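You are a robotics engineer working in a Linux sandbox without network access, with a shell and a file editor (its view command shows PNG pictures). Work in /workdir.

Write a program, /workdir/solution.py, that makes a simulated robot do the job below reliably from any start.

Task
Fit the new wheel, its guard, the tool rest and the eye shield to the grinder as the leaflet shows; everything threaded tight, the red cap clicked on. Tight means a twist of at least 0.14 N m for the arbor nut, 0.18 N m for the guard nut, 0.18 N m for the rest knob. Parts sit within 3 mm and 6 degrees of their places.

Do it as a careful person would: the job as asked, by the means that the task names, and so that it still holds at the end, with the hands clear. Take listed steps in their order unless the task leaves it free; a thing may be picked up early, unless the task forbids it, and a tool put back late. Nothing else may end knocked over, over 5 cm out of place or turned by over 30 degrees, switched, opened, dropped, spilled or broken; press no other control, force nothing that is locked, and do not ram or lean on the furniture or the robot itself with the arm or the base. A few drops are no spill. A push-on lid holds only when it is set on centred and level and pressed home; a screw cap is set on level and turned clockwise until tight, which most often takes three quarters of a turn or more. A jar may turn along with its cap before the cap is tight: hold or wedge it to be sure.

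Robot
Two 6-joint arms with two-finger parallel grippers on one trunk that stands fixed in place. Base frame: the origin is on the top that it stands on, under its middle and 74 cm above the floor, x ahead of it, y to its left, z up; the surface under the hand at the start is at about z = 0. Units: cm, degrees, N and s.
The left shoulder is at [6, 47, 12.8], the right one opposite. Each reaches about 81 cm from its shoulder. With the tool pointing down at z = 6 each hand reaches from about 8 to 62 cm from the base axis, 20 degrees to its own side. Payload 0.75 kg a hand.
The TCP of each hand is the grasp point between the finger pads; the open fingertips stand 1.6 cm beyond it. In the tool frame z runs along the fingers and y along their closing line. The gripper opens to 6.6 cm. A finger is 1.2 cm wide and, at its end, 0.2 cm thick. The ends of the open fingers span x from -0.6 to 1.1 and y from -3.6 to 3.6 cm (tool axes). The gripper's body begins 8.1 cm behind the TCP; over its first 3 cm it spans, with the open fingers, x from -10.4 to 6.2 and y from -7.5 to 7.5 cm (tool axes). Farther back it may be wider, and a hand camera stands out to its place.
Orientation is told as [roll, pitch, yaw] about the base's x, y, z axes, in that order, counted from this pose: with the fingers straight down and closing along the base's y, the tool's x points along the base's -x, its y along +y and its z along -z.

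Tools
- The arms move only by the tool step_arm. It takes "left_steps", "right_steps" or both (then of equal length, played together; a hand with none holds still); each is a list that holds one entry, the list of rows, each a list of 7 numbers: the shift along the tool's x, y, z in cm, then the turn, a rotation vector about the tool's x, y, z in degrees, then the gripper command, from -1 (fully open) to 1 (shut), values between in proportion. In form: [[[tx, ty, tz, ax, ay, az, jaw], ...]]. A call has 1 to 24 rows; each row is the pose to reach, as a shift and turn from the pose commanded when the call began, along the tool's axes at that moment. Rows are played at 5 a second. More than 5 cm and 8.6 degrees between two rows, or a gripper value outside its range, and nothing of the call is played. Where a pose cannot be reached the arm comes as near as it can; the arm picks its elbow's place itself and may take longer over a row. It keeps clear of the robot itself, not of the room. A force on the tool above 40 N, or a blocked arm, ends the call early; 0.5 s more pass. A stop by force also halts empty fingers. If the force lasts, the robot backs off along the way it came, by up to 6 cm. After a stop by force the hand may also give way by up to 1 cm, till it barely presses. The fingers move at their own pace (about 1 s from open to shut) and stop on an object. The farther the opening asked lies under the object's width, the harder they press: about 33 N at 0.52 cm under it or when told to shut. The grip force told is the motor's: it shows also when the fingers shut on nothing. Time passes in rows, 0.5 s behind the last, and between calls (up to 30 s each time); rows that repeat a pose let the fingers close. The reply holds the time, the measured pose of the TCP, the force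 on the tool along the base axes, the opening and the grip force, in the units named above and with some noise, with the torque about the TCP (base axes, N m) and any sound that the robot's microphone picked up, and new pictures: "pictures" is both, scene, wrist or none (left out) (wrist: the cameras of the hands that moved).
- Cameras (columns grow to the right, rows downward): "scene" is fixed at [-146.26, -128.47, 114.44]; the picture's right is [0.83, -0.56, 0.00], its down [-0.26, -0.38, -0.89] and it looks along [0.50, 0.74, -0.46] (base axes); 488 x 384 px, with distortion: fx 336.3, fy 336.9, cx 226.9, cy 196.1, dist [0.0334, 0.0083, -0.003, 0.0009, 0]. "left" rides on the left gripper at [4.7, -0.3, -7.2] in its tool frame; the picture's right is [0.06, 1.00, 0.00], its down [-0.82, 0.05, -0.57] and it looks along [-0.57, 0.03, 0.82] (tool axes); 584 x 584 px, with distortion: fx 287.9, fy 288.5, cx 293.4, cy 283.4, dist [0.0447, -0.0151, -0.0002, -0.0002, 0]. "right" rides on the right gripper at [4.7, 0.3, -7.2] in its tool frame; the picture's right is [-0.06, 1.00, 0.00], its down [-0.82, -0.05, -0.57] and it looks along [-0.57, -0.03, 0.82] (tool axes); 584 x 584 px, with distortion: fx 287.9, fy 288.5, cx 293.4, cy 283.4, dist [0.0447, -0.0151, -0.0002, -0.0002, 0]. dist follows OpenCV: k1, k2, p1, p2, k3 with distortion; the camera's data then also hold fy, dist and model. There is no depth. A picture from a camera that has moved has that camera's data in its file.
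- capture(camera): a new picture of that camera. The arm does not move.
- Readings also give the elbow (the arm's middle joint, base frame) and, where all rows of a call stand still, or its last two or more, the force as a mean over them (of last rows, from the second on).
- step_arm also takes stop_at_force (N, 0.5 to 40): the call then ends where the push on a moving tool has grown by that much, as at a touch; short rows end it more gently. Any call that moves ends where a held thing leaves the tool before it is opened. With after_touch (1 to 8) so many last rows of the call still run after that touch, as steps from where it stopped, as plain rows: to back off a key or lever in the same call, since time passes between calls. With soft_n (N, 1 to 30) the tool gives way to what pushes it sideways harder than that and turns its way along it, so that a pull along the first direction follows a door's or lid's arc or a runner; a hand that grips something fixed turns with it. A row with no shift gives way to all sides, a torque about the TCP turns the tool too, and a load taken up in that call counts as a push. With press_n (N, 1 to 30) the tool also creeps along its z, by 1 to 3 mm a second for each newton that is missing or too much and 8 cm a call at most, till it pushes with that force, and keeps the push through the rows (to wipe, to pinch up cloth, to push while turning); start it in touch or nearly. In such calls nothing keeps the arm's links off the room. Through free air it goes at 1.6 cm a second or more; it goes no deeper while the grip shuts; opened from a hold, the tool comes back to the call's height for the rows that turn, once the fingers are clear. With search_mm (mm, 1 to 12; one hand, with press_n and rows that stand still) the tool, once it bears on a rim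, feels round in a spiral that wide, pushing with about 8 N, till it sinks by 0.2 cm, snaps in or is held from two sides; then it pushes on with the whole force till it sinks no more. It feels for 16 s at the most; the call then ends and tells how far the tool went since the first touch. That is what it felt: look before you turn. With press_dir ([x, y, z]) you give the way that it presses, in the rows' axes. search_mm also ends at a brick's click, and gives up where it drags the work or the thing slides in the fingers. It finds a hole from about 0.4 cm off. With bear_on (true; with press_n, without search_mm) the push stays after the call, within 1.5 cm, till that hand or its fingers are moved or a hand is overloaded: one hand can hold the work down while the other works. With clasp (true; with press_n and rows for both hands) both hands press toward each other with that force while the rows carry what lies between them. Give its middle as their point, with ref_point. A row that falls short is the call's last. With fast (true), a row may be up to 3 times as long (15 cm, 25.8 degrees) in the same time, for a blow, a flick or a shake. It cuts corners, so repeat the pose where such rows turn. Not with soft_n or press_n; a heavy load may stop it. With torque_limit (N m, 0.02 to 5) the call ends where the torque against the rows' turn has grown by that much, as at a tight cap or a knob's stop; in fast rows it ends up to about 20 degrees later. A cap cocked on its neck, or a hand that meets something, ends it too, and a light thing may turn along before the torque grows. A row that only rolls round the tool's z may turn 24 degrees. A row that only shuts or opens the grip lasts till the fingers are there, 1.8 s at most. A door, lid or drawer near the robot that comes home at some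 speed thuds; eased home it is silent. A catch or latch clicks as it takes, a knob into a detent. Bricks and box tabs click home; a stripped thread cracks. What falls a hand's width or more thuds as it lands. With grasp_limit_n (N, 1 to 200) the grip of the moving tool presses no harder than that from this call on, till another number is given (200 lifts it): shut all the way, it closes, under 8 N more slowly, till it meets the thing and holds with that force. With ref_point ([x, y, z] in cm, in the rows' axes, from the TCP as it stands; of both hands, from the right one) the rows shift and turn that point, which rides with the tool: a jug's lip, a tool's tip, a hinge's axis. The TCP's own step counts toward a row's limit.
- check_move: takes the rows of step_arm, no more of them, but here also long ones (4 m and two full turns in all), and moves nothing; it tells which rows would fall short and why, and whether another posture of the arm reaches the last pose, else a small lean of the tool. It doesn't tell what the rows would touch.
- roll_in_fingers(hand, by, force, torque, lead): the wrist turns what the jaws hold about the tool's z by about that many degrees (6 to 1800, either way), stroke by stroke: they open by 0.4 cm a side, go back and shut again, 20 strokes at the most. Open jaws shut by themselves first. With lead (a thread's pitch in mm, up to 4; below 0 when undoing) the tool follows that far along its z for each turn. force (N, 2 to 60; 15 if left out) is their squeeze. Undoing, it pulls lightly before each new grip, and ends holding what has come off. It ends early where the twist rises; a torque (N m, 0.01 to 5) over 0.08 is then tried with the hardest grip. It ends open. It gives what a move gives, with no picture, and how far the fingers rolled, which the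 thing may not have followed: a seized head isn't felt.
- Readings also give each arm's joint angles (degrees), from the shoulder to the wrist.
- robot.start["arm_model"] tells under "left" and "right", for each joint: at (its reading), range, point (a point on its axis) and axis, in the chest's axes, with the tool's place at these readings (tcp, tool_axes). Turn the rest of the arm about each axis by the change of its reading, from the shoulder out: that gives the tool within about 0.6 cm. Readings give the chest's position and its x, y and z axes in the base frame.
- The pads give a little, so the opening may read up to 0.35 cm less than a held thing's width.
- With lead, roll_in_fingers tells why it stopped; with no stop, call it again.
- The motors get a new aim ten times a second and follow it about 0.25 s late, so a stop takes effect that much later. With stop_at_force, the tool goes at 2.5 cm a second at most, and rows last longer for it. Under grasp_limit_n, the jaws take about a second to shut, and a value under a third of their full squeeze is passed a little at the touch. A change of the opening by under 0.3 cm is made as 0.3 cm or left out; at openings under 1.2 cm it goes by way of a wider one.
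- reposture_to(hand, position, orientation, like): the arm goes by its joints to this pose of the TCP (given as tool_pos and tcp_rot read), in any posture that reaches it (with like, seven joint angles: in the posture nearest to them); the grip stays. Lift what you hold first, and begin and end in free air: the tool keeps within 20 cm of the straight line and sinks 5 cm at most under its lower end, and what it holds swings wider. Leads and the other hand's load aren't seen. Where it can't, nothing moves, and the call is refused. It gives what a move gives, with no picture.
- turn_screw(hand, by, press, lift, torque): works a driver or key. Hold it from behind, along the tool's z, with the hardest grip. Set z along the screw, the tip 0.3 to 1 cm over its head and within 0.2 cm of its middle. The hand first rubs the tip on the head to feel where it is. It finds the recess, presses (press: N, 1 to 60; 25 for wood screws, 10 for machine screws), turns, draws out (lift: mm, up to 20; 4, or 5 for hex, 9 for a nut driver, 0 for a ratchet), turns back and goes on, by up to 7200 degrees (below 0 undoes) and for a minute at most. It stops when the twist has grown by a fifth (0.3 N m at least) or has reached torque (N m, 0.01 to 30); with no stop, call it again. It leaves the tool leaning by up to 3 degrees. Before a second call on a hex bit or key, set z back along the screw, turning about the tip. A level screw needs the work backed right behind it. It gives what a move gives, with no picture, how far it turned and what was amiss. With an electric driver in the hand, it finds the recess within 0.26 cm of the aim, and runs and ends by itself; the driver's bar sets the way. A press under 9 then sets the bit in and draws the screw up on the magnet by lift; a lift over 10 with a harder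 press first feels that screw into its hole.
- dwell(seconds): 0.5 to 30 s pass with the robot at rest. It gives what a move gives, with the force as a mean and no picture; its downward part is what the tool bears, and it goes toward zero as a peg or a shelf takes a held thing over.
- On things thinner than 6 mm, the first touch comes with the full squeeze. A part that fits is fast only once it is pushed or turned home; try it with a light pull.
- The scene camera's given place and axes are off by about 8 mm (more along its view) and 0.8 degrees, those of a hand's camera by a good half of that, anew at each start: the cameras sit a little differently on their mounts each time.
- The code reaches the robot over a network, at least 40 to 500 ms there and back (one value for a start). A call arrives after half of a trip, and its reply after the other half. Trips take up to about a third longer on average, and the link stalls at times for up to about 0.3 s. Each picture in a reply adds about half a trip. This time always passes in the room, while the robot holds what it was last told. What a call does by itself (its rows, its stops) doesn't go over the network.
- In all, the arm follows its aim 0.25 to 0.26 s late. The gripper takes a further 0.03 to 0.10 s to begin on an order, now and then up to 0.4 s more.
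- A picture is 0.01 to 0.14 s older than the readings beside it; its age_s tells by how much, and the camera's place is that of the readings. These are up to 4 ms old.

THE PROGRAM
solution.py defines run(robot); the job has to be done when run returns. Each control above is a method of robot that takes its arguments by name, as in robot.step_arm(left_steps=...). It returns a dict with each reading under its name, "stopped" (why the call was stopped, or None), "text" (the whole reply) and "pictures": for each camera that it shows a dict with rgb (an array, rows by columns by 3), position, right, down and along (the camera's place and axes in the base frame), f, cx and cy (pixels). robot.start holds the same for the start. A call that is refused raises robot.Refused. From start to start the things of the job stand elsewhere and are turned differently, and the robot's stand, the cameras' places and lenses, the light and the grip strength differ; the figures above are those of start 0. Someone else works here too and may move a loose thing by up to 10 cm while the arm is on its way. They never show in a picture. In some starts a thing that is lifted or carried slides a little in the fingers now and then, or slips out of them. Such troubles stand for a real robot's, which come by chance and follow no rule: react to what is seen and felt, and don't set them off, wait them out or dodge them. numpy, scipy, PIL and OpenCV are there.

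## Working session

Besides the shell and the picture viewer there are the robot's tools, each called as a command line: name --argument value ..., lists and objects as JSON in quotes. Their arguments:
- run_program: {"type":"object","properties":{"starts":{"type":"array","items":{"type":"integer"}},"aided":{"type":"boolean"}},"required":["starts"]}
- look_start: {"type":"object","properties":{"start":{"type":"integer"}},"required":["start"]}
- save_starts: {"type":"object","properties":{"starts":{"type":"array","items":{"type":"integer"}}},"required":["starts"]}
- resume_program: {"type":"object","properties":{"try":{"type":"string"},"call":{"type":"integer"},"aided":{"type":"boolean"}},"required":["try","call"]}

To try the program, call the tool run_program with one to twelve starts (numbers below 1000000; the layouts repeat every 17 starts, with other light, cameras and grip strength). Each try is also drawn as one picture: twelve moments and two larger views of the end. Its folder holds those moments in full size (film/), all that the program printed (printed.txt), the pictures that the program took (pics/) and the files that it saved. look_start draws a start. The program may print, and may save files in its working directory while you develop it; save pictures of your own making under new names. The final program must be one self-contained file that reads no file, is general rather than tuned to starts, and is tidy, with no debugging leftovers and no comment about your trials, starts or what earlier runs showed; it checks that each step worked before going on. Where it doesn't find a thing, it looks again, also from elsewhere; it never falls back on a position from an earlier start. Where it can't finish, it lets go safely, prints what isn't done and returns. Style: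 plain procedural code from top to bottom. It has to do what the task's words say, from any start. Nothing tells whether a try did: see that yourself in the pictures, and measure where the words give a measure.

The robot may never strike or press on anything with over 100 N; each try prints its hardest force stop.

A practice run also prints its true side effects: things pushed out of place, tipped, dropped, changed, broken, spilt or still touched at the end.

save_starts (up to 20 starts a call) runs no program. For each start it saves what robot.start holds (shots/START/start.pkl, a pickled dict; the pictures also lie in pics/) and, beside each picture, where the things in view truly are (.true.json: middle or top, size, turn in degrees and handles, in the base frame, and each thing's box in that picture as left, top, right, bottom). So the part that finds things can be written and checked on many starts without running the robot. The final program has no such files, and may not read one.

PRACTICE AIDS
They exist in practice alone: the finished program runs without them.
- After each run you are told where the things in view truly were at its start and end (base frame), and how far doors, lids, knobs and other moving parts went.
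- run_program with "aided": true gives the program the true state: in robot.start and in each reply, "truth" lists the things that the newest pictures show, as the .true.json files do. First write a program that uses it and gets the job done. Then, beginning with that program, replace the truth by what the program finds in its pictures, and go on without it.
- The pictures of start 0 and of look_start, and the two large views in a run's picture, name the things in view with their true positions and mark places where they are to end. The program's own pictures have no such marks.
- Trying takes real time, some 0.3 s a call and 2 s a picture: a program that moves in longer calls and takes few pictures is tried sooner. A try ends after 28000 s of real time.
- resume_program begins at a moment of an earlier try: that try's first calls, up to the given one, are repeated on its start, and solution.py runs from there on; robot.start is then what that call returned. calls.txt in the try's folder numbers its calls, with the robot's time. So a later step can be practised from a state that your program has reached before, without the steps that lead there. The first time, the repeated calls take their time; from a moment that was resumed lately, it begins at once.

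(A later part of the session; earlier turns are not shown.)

run_program --starts '[0,1]' --aided true

```text
start 0: the program ran to its end; ended at 87 s after 16 calls; force stops 0; side effects: none; picture: runs/010_start0/film.png
truly, at the start (base frame, cm): guard back middle [43.6, 15.4, 0.7], turned -164.0 degrees; shaft collar middle [40.6, 32.4, 0.5], turned -14.0 degrees; wheel flange middle [62.2, 29.7, 0.4], turned -133.0 degrees; wheel flange middle [26.5, -2.1, 0.4], turned -116.0 degrees; wheel bush middle [29.3, -15.0, 0.8], turned 111.0 degrees; new grinding wheel middle [25.9, 23.5, 3.8], turned -127.0 degrees; guard sleeve middle [14.5, -16.2, 2.3], turned -147.0 degrees; guard sleeve middle [41.0, -34.6, 2.3], turned 60.0 degrees; guard sleeve middle [19.5, -25.2, 2.3], turned -26.0 degrees; guard hood middle [45.0, -22.1, 3.1], turned -91.0 degrees; tool rest middle [22.8, -15.1, 2.6], turned -92.0 degrees; spark guard middle [42.5, -40.0, 2.1], turned 72.0 degrees; eye shield middle [26.7, 44.2, 2.4], turned 16.0 degrees; arbor nut middle [49.9, 1.3, 0.6], turned -168.0 degrees; guard nut middle [27.8, -22.1, 0.8], turned 156.0 degrees; guard nut middle [26.2, 5.5, 0.8], turned -110.0 degrees
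truly, at the end (base frame, cm): guard back middle [43.6, 15.4, 0.7], turned -164.0 degrees; shaft collar middle [40.6, 32.4, 0.5], turned -14.0 degrees; wheel flange middle [62.2, 29.7, 0.4], turned -133.0 degrees; wheel flange middle [26.5, -2.1, 0.4], turned -116.0 degrees; wheel bush middle [29.3, -15.0, 0.8], turned 111.0 degrees; new grinding wheel middle [25.9, 23.5, 3.8], turned -127.0 degrees; guard sleeve middle [14.5, -16.2, 2.3], turned -147.0 degrees; guard sleeve middle [41.0, -34.6, 2.3], turned 60.0 degrees; guard sleeve middle [19.5, -25.2, 2.3], turned -26.0 degrees; guard hood middle [45.0, -22.1, 3.1], turned -91.0 degrees; tool rest middle [22.8, -15.1, 2.6], turned -92.0 degrees; spark guard middle [42.5, -40.0, 2.1], turned 72.0 degrees; eye shield middle [26.7, 44.2, 2.4], turned 16.0 degrees; arbor nut middle [49.9, 1.3, 0.6], turned -168.0 degrees; guard nut middle [27.8, -22.1, 0.8], turned 156.0 degrees; guard nut middle [24.9, -28.2, 0.8], turned 100.0 degrees

start 1: the program ran to its end; ended at 89 s after 16 calls; force stops 0; side effects: none; picture: runs/010_start1/film.png
truly, at the start (base frame, cm): guard back middle [54.8, -9.0, 0.7], turned 126.0 degrees; wheel flange middle [34.3, 15.6, 0.4], turned -145.0 degrees; wheel bush middle [23.3, -20.7, 0.8], turned 78.0 degrees; new grinding wheel middle [49.3, 13.2, 3.8], turned -113.0 degrees; guard sleeve middle [43.5, -71.1, 2.3], turned -9.0 degrees; guard sleeve middle [20.7, -56.3, 2.3], turned -179.0 degrees; guard sleeve middle [28.2, -45.9, 2.3], turned 173.0 degrees; guard hood middle [45.7, -43.5, 3.1], turned -90.0 degrees; spark guard middle [29.9, -62.3, 2.1], turned 146.0 degrees; eye shield middle [17.7, -12.7, 2.4], turned -26.0 degrees; arbor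 nut middle [25.2, -32.6, 0.6], turned -69.0 degrees; guard nut middle [32.9, -43.2, 0.8], turned -89.0 degrees; guard nut middle [12.4, -64.0, 0.8], turned 16.0 degrees; rest knob middle [20.9, -38.5, 1.3], turned 129.0 degrees; swivel head middle [40.0, 49.5, 3.3], turned -90.0 degrees; peg board middle [36.8, -59.5, 1.4], turned -90.0 degrees
truly, at the end (base frame, cm): guard back middle [54.8, -9.0, 0.7], turned 126.0 degrees; wheel flange middle [34.3, 15.6, 0.4], turned -145.0 degrees; wheel bush middle [23.3, -20.7, 0.8], turned 78.0 degrees; new grinding wheel middle [49.3, 13.2, 3.8], turned -113.0 degrees; guard sleeve middle [43.5, -71.1, 2.3], turned -9.0 degrees; guard sleeve middle [20.7, -56.3, 2.3], turned -179.0 degrees; guard sleeve middle [28.2, -45.9, 2.3], turned 173.0 degrees; guard hood middle [45.7, -43.5, 3.1], turned -90.0 degrees; spark guard middle [29.9, -62.3, 2.1], turned 146.0 degrees; eye shield middle [17.7, -12.7, 2.4], turned -26.0 degrees; arbor nut middle [25.2, -32.6, 0.6], turned -69.0 degrees; guard nut middle [32.9, -43.2, 0.8], turned -89.0 degrees; guard nut middle [13.4, -22.3, 0.8], turned -71.0 degrees; guard nut middle [12.4, -64.0, 0.8], turned 16.0 degrees; rest knob middle [20.9, -38.5, 1.3], turned 129.0 degrees; swivel head middle [40.0, 49.5, 3.3], turned -90.0 degrees
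```

```bash
cd /workdir && ls && wc -l src/*.py dev/*.py && cat dev/build.sh && cat runs/010_start0/out.txt && cat runs/010_start1/out.txt
```

```text
__pycache__
dev
pics
runs
shots
solution.py
src
start0
   169 src/s1_kin.py
   128 src/s2a_solids.py
    23 src/s2b_hand.py
    76 src/s2c_models.py
    60 src/s3_cam.py
   132 src/s3b_fit.py
   138 src/s4_cal.py
   194 src/s5_find.py
   146 src/s6_room.py
   119 src/s6b_move.py
   115 src/s7_plan.py
    57 src/s8_survey.py
    80 src/s9_handle.py
    25 dev/base0.py
    26 dev/camu.py
     8 dev/data.py
    29 dev/dbg.py
    17 dev/e1.py
    35 dev/e2.py
     8 dev/e3.py
    47 dev/fit_finger.py
    25 dev/fit_grinder.py
    41 dev/fit_parts.py
    89 dev/load.py
    21 dev/mont.py
    89 dev/sfm.py
    31 dev/x2.py
    70 dev/x_base.py
    98 dev/x_survey.py
  2096 total
#!/bin/sh
# usage: build.sh [extra files...]  -> solution.py
cd /workdir; cat src/s*.py "$@" > solution.py; python -m py_compile solution.py
14 cal True 87.6476821899414
14 False 91.49787735939026
14 []
15 True
16 True
16 parked
14 cal True 84.11111330986023
14 True 125.80575919151306
14 [('wheel', 0.79), ('block', 0.79), ('guard back', 0.72), ('hood', 0.71), ('guard nut', 0.86), ('bearing', 0.82), ('collar', 0.78), ('tool rest', 0.78), ('guard nut', 0.78), ('sleeve', 0.76), ('peg board', 0.74), ('eye shield', 0.72), ('flange', 0.71), ('guard nut', 0.7), ('flange', 0.68), ('arbor nut', 0.67), ('sleeve', 0.66), ('cap', 0.66), ('sleeve', 0.66), ('spark guard', 0.64), ('bush', 0.59)]
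15 True
16 True
16 parked
```

```bash
cd /workdir && cat src/s1_kin.py src/s2a_solids.py src/s2b_hand.py src/s2c_models.py
```

```text
"""Fits wheel, guard, tool rest and eye shield to a bench grinder with two arms.

The arms first look the bench over and calibrate themselves on what they see. Then each part of
the leaflet is found, picked up, measured in the fingers, set on its pin and checked in place.
Lengths are in cm, angles in degrees. A pose is a pair (position, rotation matrix) in the base frame.
"""
import math
import re

import cv2
import numpy as np
from scipy.spatial import ConvexHull
from scipy.spatial.transform import Rotation

cv2.setNumThreads(1)

# ----------------------------------------------------------------------------- geometry of the arms

HANDS = ('left', 'right')
SHOULDER = {'left': np.array([6., 47., 12.81]), 'right': np.array([6., -47., 12.81])}
ELBOW_OFFSET, UPPER_ARM, FOREARM, HAND_LENGTH = 5.955, 30., 30., 19.98
JOINT_MIN = np.array([-175., -104., 2., -175., -105., -175.])
JOINT_MAX = np.array([175., 70., 178., 175., 126., 175.])
TOOL_DOWN = np.diag([-1., 1., -1.])
WRIST_TO_TOOL = np.array([[0., 0., 1.], [0., 1., 0.], [-1., 0., 0.]])
UP = np.array([0., 0., 1.])
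OPEN = 6.6

# Joint offsets (6), shift (3) and turn (3) of the camera on its mount, per arm; found anew in each run.
calibration = {hand: np.zeros(12) for hand in HANDS}


def rot_x(angle):
    c, s = math.cos(math.radians(angle)), math.sin(math.radians(angle))
    return np.array([[1., 0., 0.], [0., c, -s], [0., s, c]])


def rot_y(angle):
    c, s = math.cos(math.radians(angle)), math.sin(math.radians(angle))
    return np.array([[c, 0., s], [0., 1., 0.], [-s, 0., c]])


def rot_z(angle):
    c, s = math.cos(math.radians(angle)), math.sin(math.radians(angle))
    return np.array([[c, -s, 0.], [s, c, 0.], [0., 0., 1.]])


def rot_vec(vector):
    return cv2.Rodrigues(np.radians(np.asarray(vector, float)))[0]


def vec_of(rotation):
    return Rotation.from_matrix(rotation).as_rotvec(degrees=True)


def wrap(angle):
    return (angle + 180.) % 360. - 180.


def heading(vector):
    return math.degrees(math.atan2(vector[1], vector[0]))


def norm(vector):
    return float(np.linalg.norm(vector))


def compose(a, b):
    return a[0] + a[1] @ b[0], a[1] @ b[1]


def invert(a):
    return -a[1].T @ a[0], a[1].T


def shifted(pose, by):
    return pose[0] + np.asarray(by, float), pose[1]


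def upright(x, y, z=0., yaw=0.):
    return np.array([x, y, z], float), rot_z(yaw)


def yaw_of(pose):
    return heading(pose[1][:, 0])


def lean_of(pose):
    return math.degrees(math.acos(min(1., pose[1][2, 2])))


def tool_axes(azimuth, tilt):
    """Fingers closing level, leaning from straight down by tilt toward the azimuth."""
    return rot_z(azimuth) @ rot_y(-tilt) @ TOOL_DOWN


def arm_points(hand, q):
    """Elbow, wrist and tool pose for the six joint angles."""
    waist = rot_z(q[0])
    elbow = SHOULDER[hand] + waist @ rot_y(q[1]) @ (ELBOW_OFFSET, 0., UPPER_ARM)
    forearm = waist @ rot_y(q[1] + q[2] - 90.)
    wrist = elbow + FOREARM * forearm[:, 0]
    axes = forearm @ rot_x(q[3]) @ rot_y(q[4]) @ rot_x(q[5]) @ WRIST_TO_TOOL
    return elbow, wrist, (wrist + HAND_LENGTH * axes[:, 2], axes)


def forward(hand, q):
    return arm_points(hand, q)[2]


def inverse(hand, pose):
    """Joint angles for a tool pose, elbow up and wrist unflipped; None if it is too far."""
    wrist = pose[0] - HAND_LENGTH * pose[1][:, 2] - SHOULDER[hand]
    upper = math.hypot(ELBOW_OFFSET, UPPER_ARM)
    cosine = (wrist @ wrist - upper ** 2 - FOREARM ** 2) / (2 * upper * FOREARM)
    if abs(cosine) > 1:
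        return None
    bend, offset = math.acos(cosine), math.atan2(ELBOW_OFFSET, UPPER_ARM)
    q1 = heading(wrist)
    q2 = math.degrees(math.atan2(math.hypot(wrist[0], wrist[1]), wrist[2]) - offset
                      - math.atan2(FOREARM * math.sin(bend), upper + FOREARM * cosine))
    q3 = math.degrees(bend + offset)
    w = (rot_z(q1) @ rot_y(q2 + q3 - 90.)).T @ pose[1] @ WRIST_TO_TOOL.T
    return np.array([q1, q2, q3, math.degrees(math.atan2(w[1, 0], -w[2, 0])),
                     math.degrees(math.acos(max(-1., min(1., w[0, 0])))), math.degrees(math.atan2(w[0, 1], w[0, 2]))])


def jacobian(hand, q):
    """Tool shift (cm) and turn (degrees), in base axes, for a degree of each joint."""
    elbow, wrist, (tcp, axes) = arm_points(hand, q)
    across = rot_z(q[0])[:, 1]
    forearm = rot_z(q[0]) @ rot_y(q[1] + q[2] - 90.) @ rot_x(q[3])
    turn = np.array([UP, across, across, forearm[:, 0], forearm[:, 1], axes[:, 2]])
    lever = tcp - np.array([SHOULDER[hand], SHOULDER[hand], elbow, wrist, wrist, wrist])
    return np.vstack([np.radians(np.cross(turn, lever)).T, turn.T])


def pose_error(goal, pose):
    return np.r_[goal[0] - pose[0], vec_of(goal[1] @ pose[1].T)]


def read_joints(reply, hand):
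    """The motors' angles, sharpened with the finer reading of the tool's position."""
    q = np.array(reply[hand + '_joint angles'], float)[[0, 1, 3, 4, 5, 6]]
    if hand == 'left':
        q = q * (-1, 1, 1, -1, 1, -1)
    roll, pitch, yaw = reply[hand + '_tcp_rot']
    told = np.array(reply[hand + '_tool_pos'], float), rot_z(yaw) @ rot_y(pitch) @ rot_x(roll) @ TOOL_DOWN
    weight = 1 / np.array([.012, .012, .012, .06, .06, .06])
    system = np.vstack([jacobian(hand, q) * weight[:, None], np.eye(6) / .035])
    return q + np.linalg.lstsq(system, np.r_[pose_error(told, forward(hand, q)) * weight, np.zeros(6)], rcond=None)[0]


def camera_mount(hand, errors):
    """Pose of a hand's camera in its tool frame."""
    side = 1. if hand == 'right' else -1.
    axes = rot_z(3.43 * side) @ rot_y(-35.11) @ rot_z(90.)
    return np.array([4.73, .29 * side, -7.17]) + errors[6:9], axes @ rot_vec(errors[9:12])


def true_tool(hand, q, errors=None):
    return forward(hand, q + (calibration[hand] if errors is None else errors)[:6])


def true_camera(hand, q, errors=None):
    errors = calibration[hand] if errors is None else errors
    return compose(true_tool(hand, q, errors), camera_mount(hand, errors))




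# ----------------------------------------------------------------------------- solids
# A model is a set of upright prisms with points along their edges. A thing is a pair (model, pose).

EDGE_STEP, FIELD_STEP, FIELD_REACH = .1, .08, 4.


def circle(radius, x=0., y=0., first=0., last=360.):
    sides = 20 if radius < .7 else 32 if radius < 3 else 64
    angles = np.radians(np.linspace(first, last, math.ceil(sides * abs(last - first) / 360) + 1))
    return np.c_[x + radius * np.cos(angles), y + radius * np.sin(angles)][:-1 if last - first == 360 else None]


def rectangle(x0, x1, y0, y1):
    return np.array([[x0, y0], [x1, y0], [x1, y1], [x0, y1]], float)


def turned(outline, angle):
    return np.asarray(outline, float) @ rot_z(angle)[:2, :2].T


def lug(angle, root, root_width, tip, tip_radius):
    """An arm that runs outward at an angle and ends in a round tip."""
    return turned(np.vstack([[root, -root_width / 2], circle(tip_radius, tip, 0., -90., 90.), [root, root_width / 2]]), angle)


def prism(outline, bottom, top, *holes, seen=True):
    """Unseen prisms hide things and get in the way, but their edges are not looked for."""
    loops = [np.asarray(loop, float) for loop in (outline,) + holes]
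    loops = [loop if (cv2.contourArea(loop.astype(np.float32), True) > 0) == (i == 0) else loop[::-1] for i, loop in enumerate(loops)]
    return {'loops': loops, 'start': np.vstack(loops), 'end': np.vstack([np.roll(loop, -1, 0) for loop in loops]),
            'low': np.r_[loops[0].min(0), bottom], 'high': np.r_[loops[0].max(0), top], 'seen': seen}


def ring(outer, inner, bottom, top):
    return prism(circle(outer / 2), bottom, top, circle(inner / 2))


def cuts_prism(solid, points, ends):
    """Which of the lines from points to ends pass through the prism."""
    way = ends - points
    rise = np.where(np.abs(way[:, 2]) < 1e-6, 1e-6, way[:, 2])
    at_bottom, at_top = np.clip((solid['low'][2] - points[:, 2]) / rise, 0, 1), np.clip((solid['high'][2] - points[:, 2]) / rise, 0, 1)
    a, b = points[:, :2] + at_bottom[:, None] * way[:, :2], points[:, :2] + at_top[:, None] * way[:, :2]
    cut = (at_bottom != at_top) & (np.maximum(a, b) > solid['low'][:2]).all(1) & (np.minimum(a, b) < solid['high'][:2]).all(1)
    if cut.any():
        a, u = a[cut], (b - a)[cut] + (1e-6, 1.3e-6)
        across = np.c_[-u[:, 1], u[:, 0]]
        own = (across * a).sum(1)[:, None]
        side_start, side_end = across @ solid['start'].T - own, across @ solid['end'].T - own
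        line, edge = np.nonzero((side_start > 0) != (side_end > 0))
        share = side_start[line, edge] / (side_start[line, edge] - side_end[line, edge])
        crossing = solid['start'][edge] + share[:, None] * (solid['end'] - solid['start'])[edge]
        along = ((crossing - a[line]) * u[line]).sum(1) / (u[line] ** 2).sum(1)
        cut[cut] = (np.bincount(line, (along > 0) & (along < 1), len(a)) > 0) | (np.bincount(line, along > 0, len(a)) % 2 == 1)
    return cut


def prism_edges(solid):
    """Rows of point, tangent, the normals of the two faces that meet there, and whether they meet smoothly."""
    rows, bottom, top = [], solid['low'][2], solid['high'][2]
    heights = np.linspace(bottom, top, 2 * max(1, round((top - bottom) / EDGE_STEP + .01)) + 1)[1::2]
    for loop in solid['loops']:
        sides = np.c_[np.roll(loop, -1, 0) - loop, np.zeros(len(loop))]
        lengths = np.linalg.norm(sides, axis=1)
        tangents = sides / lengths[:, None]
        normals = np.cross(tangents, UP)
        run = np.r_[0, np.cumsum(lengths)]
        spots = np.linspace(0, run[-1], 2 * max(12, round(run[-1] / EDGE_STEP + .01)) + 1)[1::2] - 1e-3
        side = np.searchsorted(run, spots) - 1
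        flat = loop[side] + tangents[side, :2] * (spots - run[side])[:, None]
        for height, face in ((bottom, -UP), (top, UP)):
            rows.append(np.c_[flat, np.full(len(flat), height), tangents[side], normals[side], np.tile(face, (len(flat), 1)), np.zeros(len(flat))])
        for corner, normal, before in zip(loop, normals, np.roll(normals, 1, 0)):
            rows.append(np.c_[np.tile(corner, (len(heights), 1)), heights, np.tile(np.r_[UP, normal, before, normal @ before > .85], (len(heights), 1))])
    return np.vstack(rows)


def model(*solids):
    edges = [np.zeros((0, 13))]
    for solid in solids:
        if solid['seen']:
            rows = prism_edges(solid)
            beside = rows[:, :3] + .02 * (rows[:, 6:9] + rows[:, 9:12] * (1, 1, -1))
            edges.append(rows[~np.any([cuts_prism(other, beside, beside + 1e-4) for other in solids], 0)])
    return {'solids': solids, 'edges': np.vstack(edges),
            'low': np.min([solid['low'] for solid in solids], 0), 'high': np.max([solid['high'] for solid in solids], 0)}


def hidden_by(things, points, eye):
    hidden = np.zeros(len(points), bool)
    for shape, (origin, axes) in things:
        local, local_eye = (points - origin) @ axes, (eye - origin) @ axes
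        if len(local) and (np.maximum(local.max(0), local_eye) > shape['low']).all() and (np.minimum(local.min(0), local_eye) < shape['high']).all():
            for solid in shape['solids']:
                hidden |= cuts_prism(solid, local, local_eye)
    return hidden


def outline_field(solid):
    """Signed level distance from the prism's outline, on a grid around it."""
    if 'field' not in solid:
        corner = solid['low'][:2] - FIELD_REACH
        inside = np.zeros(np.ceil((solid['high'][:2] + FIELD_REACH - corner) / FIELD_STEP).astype(int)[::-1] + 2, np.uint8)
        cv2.fillPoly(inside, [np.round((loop - corner) / FIELD_STEP * 16).astype(np.int32) for loop in solid['loops']], 1, shift=4)
        solid['field'] = (cv2.distanceTransform(1 - inside, cv2.DIST_L2, 5) - cv2.distanceTransform(inside, cv2.DIST_L2, 5)) * np.float32(FIELD_STEP)
    return solid['field']


def distance_to(things, points):
    """Distance of each point from the nearest of the things, up to FIELD_REACH."""
    flat = np.asarray(points, np.float32).reshape(-1, 3)
    x, y, z = flat.T.copy()
    nearest = np.full(len(flat), FIELD_REACH, np.float32)
    for shape, (origin, axes) in things:
        middle, half = origin + axes @ (shape['low'] + shape['high']) / 2, np.abs(axes) @ ((shape['high'] - shape['low']) / 2 + FIELD_REACH)
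        middle, half = middle.astype(np.float32), half.astype(np.float32)
        near = np.flatnonzero((np.abs(z - middle[2]) < half[2]) & (np.abs(y - middle[1]) < half[1]) & (np.abs(x - middle[0]) < half[0]))
        local = (flat[near] - origin) @ axes
        for solid in shape['solids'] if len(near) else ():
            close = np.flatnonzero(((local > solid['low'] - FIELD_REACH) & (local < solid['high'] + FIELD_REACH)).all(1))
            cell = ((local[close, :2] - solid['low'][:2] + FIELD_REACH) / FIELD_STEP + .5).astype(int)
            level = outline_field(solid)[cell[:, 1], cell[:, 0]]
            vertical = np.maximum(solid['low'][2] - local[close, 2], local[close, 2] - solid['high'][2])
            distance = np.hypot(np.maximum(level, 0), np.maximum(vertical, 0)) + np.minimum(np.maximum(level, vertical), 0)
            nearest[near[close]] = np.minimum(nearest[near[close]], distance)
    return nearest.reshape(np.shape(points)[:-1])


# ----------------------------------------------------------------------------- shape of the hand

# Sections of a finger along the tool's z: z, far x, near x, inner y, outer y (from half the opening).
FINGER = np.array([[1.56, -.14, .9, 0., .02], [.5, -.52, 1.14, .1, .41], [-.6, -.91, 1.36, .21, .89], [-1.8, -1.33, 1.6, .33, 1.42],
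                   [-3., -1.75, 1.84, .44, 1.95], [-4.2, -2.18, 2.16, .56, 2.31], [-5.4, -2.6, 2.55, .68, 2.7], [-8.1, -2., 2., .8, 2.75]])
FINGER_CORNERS = np.array([[[x, y, z] for x, y in ((far, inner), (near, inner), (near, outer), (far, outer))] for z, far, near, inner, outer in FINGER])
FINGER_FACES = np.unique(ConvexHull(FINGER_CORNERS.reshape(-1, 3)).equations.round(4), axis=0)
FINGERTIP = np.array([.38, 0., 1.56])


def behind_fingers(view, points, margin=.1):
    """Which points the view's own fingers hide."""
    origin, axes = view['tool']
    hidden = np.zeros(len(points), bool)
    for side in (-1, 1):
        ends = (np.vstack([points, view['pose'][0]]) - origin) @ axes * (1, side, 1) - (0, view['opening'] / 2, 0)
        outside = ends @ FINGER_FACES[:, :3].T + FINGER_FACES[:, 3] - margin
        start, change = outside[:-1], outside[-1] - outside[:-1] + 1e-9
        enters, leaves = np.where(change < 0, -start / change, 0).max(1), np.where(change > 0, -start / change, 1).min(1)
        hidden |= np.maximum(enters, 0) < np.minimum(leaves, 1)
    return hidden


# ----------------------------------------------------------------------------- shapes of the grinder and its parts
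# The grinder's frame lies on the table under the shaft. A part's frame lies at the foot of its main hole,
# turned as the part sits on the grinder.

PLATE, STUD_TIP, SHAFT_TIP, POST_TIP = 12.6, 18.4, 18., 19.05
STUD_ANGLES = (0., 115., -115.)
STUDS = [tuple(turned((8.1, 0.), angle)) for angle in STUD_ANGLES]
POST, REST_SCREW, REST_PIN = (-7.8, 6.25), (-9.4, -5.4), (-9.4, -3.)


def square(half, x=0., y=0.):
    return rectangle(x - half, x + half, y - half, y + half)


def pin(radius, at, bottom, top):
    return prism(circle(radius, *at), bottom, top - .13), prism(circle(radius - .11, *at), top - .03, top)


def grinder_model():
    rest_arm = np.vstack([(-3.5, .99), circle(.5, -10.3, -1.66, 107., 180.), circle(.5, -10.3, -6.45, 180., 270.), (-8.38, -6.95), (-2.5, -3.66)])
    solids = [prism(circle(5.), 10.55, PLATE, circle(1.82)), prism(circle(4.9), 10.55, 12., seen=False),
              prism(lug(141.3, 3., 3.39, 10., 1.), 11.77, PLATE), prism(rest_arm, 11.77, PLATE),
              prism(square(.4, *POST), PLATE, 18.2), *pin(.27, POST, 18.2, POST_TIP),
              *pin(.3, REST_SCREW, PLATE, 14.1), *pin(.3, REST_PIN, PLATE, 13.5),
              prism(circle(.75), 12., 13.8), *pin(.6, (0., 0.), 13.8, SHAFT_TIP),
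              prism(rectangle(-5.1, 5.1, -8.8, -7.85), 1.5, 11.15), prism(rectangle(-4.4, 3.2, -8., -3.), 4.8, 10., seen=False),
              prism(circle(4.7), 4.8, 10.55, seen=False), prism(rectangle(-6., 6., -5., 6.1), 1.5, 4.8), prism(rectangle(-6.8, 6.8, -9.2, 7.1), 0., 1.5)]
    for angle, stud in zip(STUD_ANGLES, STUDS):
        solids += [prism(lug(angle, 3., 3.29, 8.1, 1.), 11.77, PLATE), *pin(.3, stud, PLATE, STUD_TIP)]
    return model(*solids)


def guard_plate(bottom, top, *holes):
    disc = np.vstack([circle(7.1, 0., 0., -140., 130.), circle(3.6, 0., 0., 130., 220.)])
    return [prism(disc, bottom, top, *holes)] + [prism(lug(angle, 6., 2.75, 8.1, 1.09), bottom, top, circle(.38, *stud))
                                                 for angle, stud in zip(STUD_ANGLES, STUDS)]


def knob_outline():
    angles = np.radians(np.arange(32) * 11.25)
    return np.c_[np.cos(angles), np.sin(angles)] * (1.36 + .15 * np.cos(4 * angles))[:, None]


GRINDER = grinder_model()
SHAPES = {
    'grinder': GRINDER,
    'leaflet': model(prism(rectangle(0., 6., -21.1, 21.1), 0., .7)),
    'bearing': model(ring(3.5, 1.6, 0., 1.1), ring(3., 2.05, 1.1, 1.11)),
    'guard back': model(*guard_plate(0., .3, circle(1.93)), ring(4.75, 3.87, .3, 1.3)),
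    'collar': model(ring(2.5, 1.55, 0., 1.)),
    'flange': model(ring(4.4, 1.34, 0., .8)),
    'bush': model(ring(2.5, 1.3, 0., 1.6)),
    'wheel': model(ring(12.5, 2.58, 0., 1.6), ring(6.3, 2.58, 1.6, 1.61)),
    'arbor nut': model(ring(3., 1.2, 0., 1.2)),
    'sleeve': model(ring(1.3, .7, 0., 4.5)),
    'hood': model(*guard_plate(4.5, 4.8), prism(circle(2.2), 4.8, 6.1),
                  prism(np.vstack([circle(7.1, 0., 0., -140., 130.), circle(6.85, 0., 0., 130., -140.)]), 0., 4.5)),
    'guard nut': model(ring(2.58, .63, .75, 1.6), ring(1.3, .63, 0., .75)),
    'tool rest': model(prism(rectangle(-1.4, 1.4, -1.5, 3.75), 0., .7, circle(.36), circle(.36, 0., 2.4)),
                       prism(rectangle(-1.4, 2.87, 3.75, 4.22), .1, 5.2)),
    'knob': model(prism(knob_outline(), 1.5, 2.5), prism(circle(.88), 0., 1.5)),
    'spark guard': model(prism([(-1.1, 1.1), (-1.1, -1.), (2.2, -2.55), (2.55, -2.2), (1., 1.1)], 0., .8, square(.45)),
                         prism(turned(rectangle(1.45, 3.45, -.14, .14), -45.), .8, 4.2)),
    'eye shield': model(prism(square(.85), 0., 4.8, square(.45)), prism(turned(rectangle(1.04, 7.07, -.15, .15), -140.), .3, 4.8)),
    'cap': model(prism(circle(.85), 0., 1.4)),
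    'block': model(prism(circle(3.6), 0., 3.)),
    'peg board': model(prism(rectangle(-1.8, 1.8, -6., 6.), 0., 1.2), *[prism(circle(.24, 0., y), 1.2, 2.8) for y in (-4.2, 0., 4.2)]),
}
LEAFLET = model(prism(rectangle(0., 30.2, -21.1, 21.1), -.1, 0.), prism(rectangle(0., 30.2, -21.1, 21.1), -9., -.2, seen=False))
LEAFLET_FOOT = model(prism(rectangle(0., 20., -21.1, 21.1), 0., .6, seen=False))
LEAFLET_LEAN = np.array([0., 0., .5]), rot_y(-60.2)
ARM_FOOT = model(prism(turned(circle(11.4)[::8], 22.5), 0., 2.2, seen=False), prism(circle(7.), 2.2, 17., seen=False),
                 prism(rectangle(-19., 0., -6., 6.), 0., 8., seen=False))
ROBOT = [(model(prism(circle(5.2), 0., 60., seen=False)), upright(0., 0.)), (ARM_FOOT, upright(5.6, 47.)), (ARM_FOOT, upright(5.6, -47.))]
```

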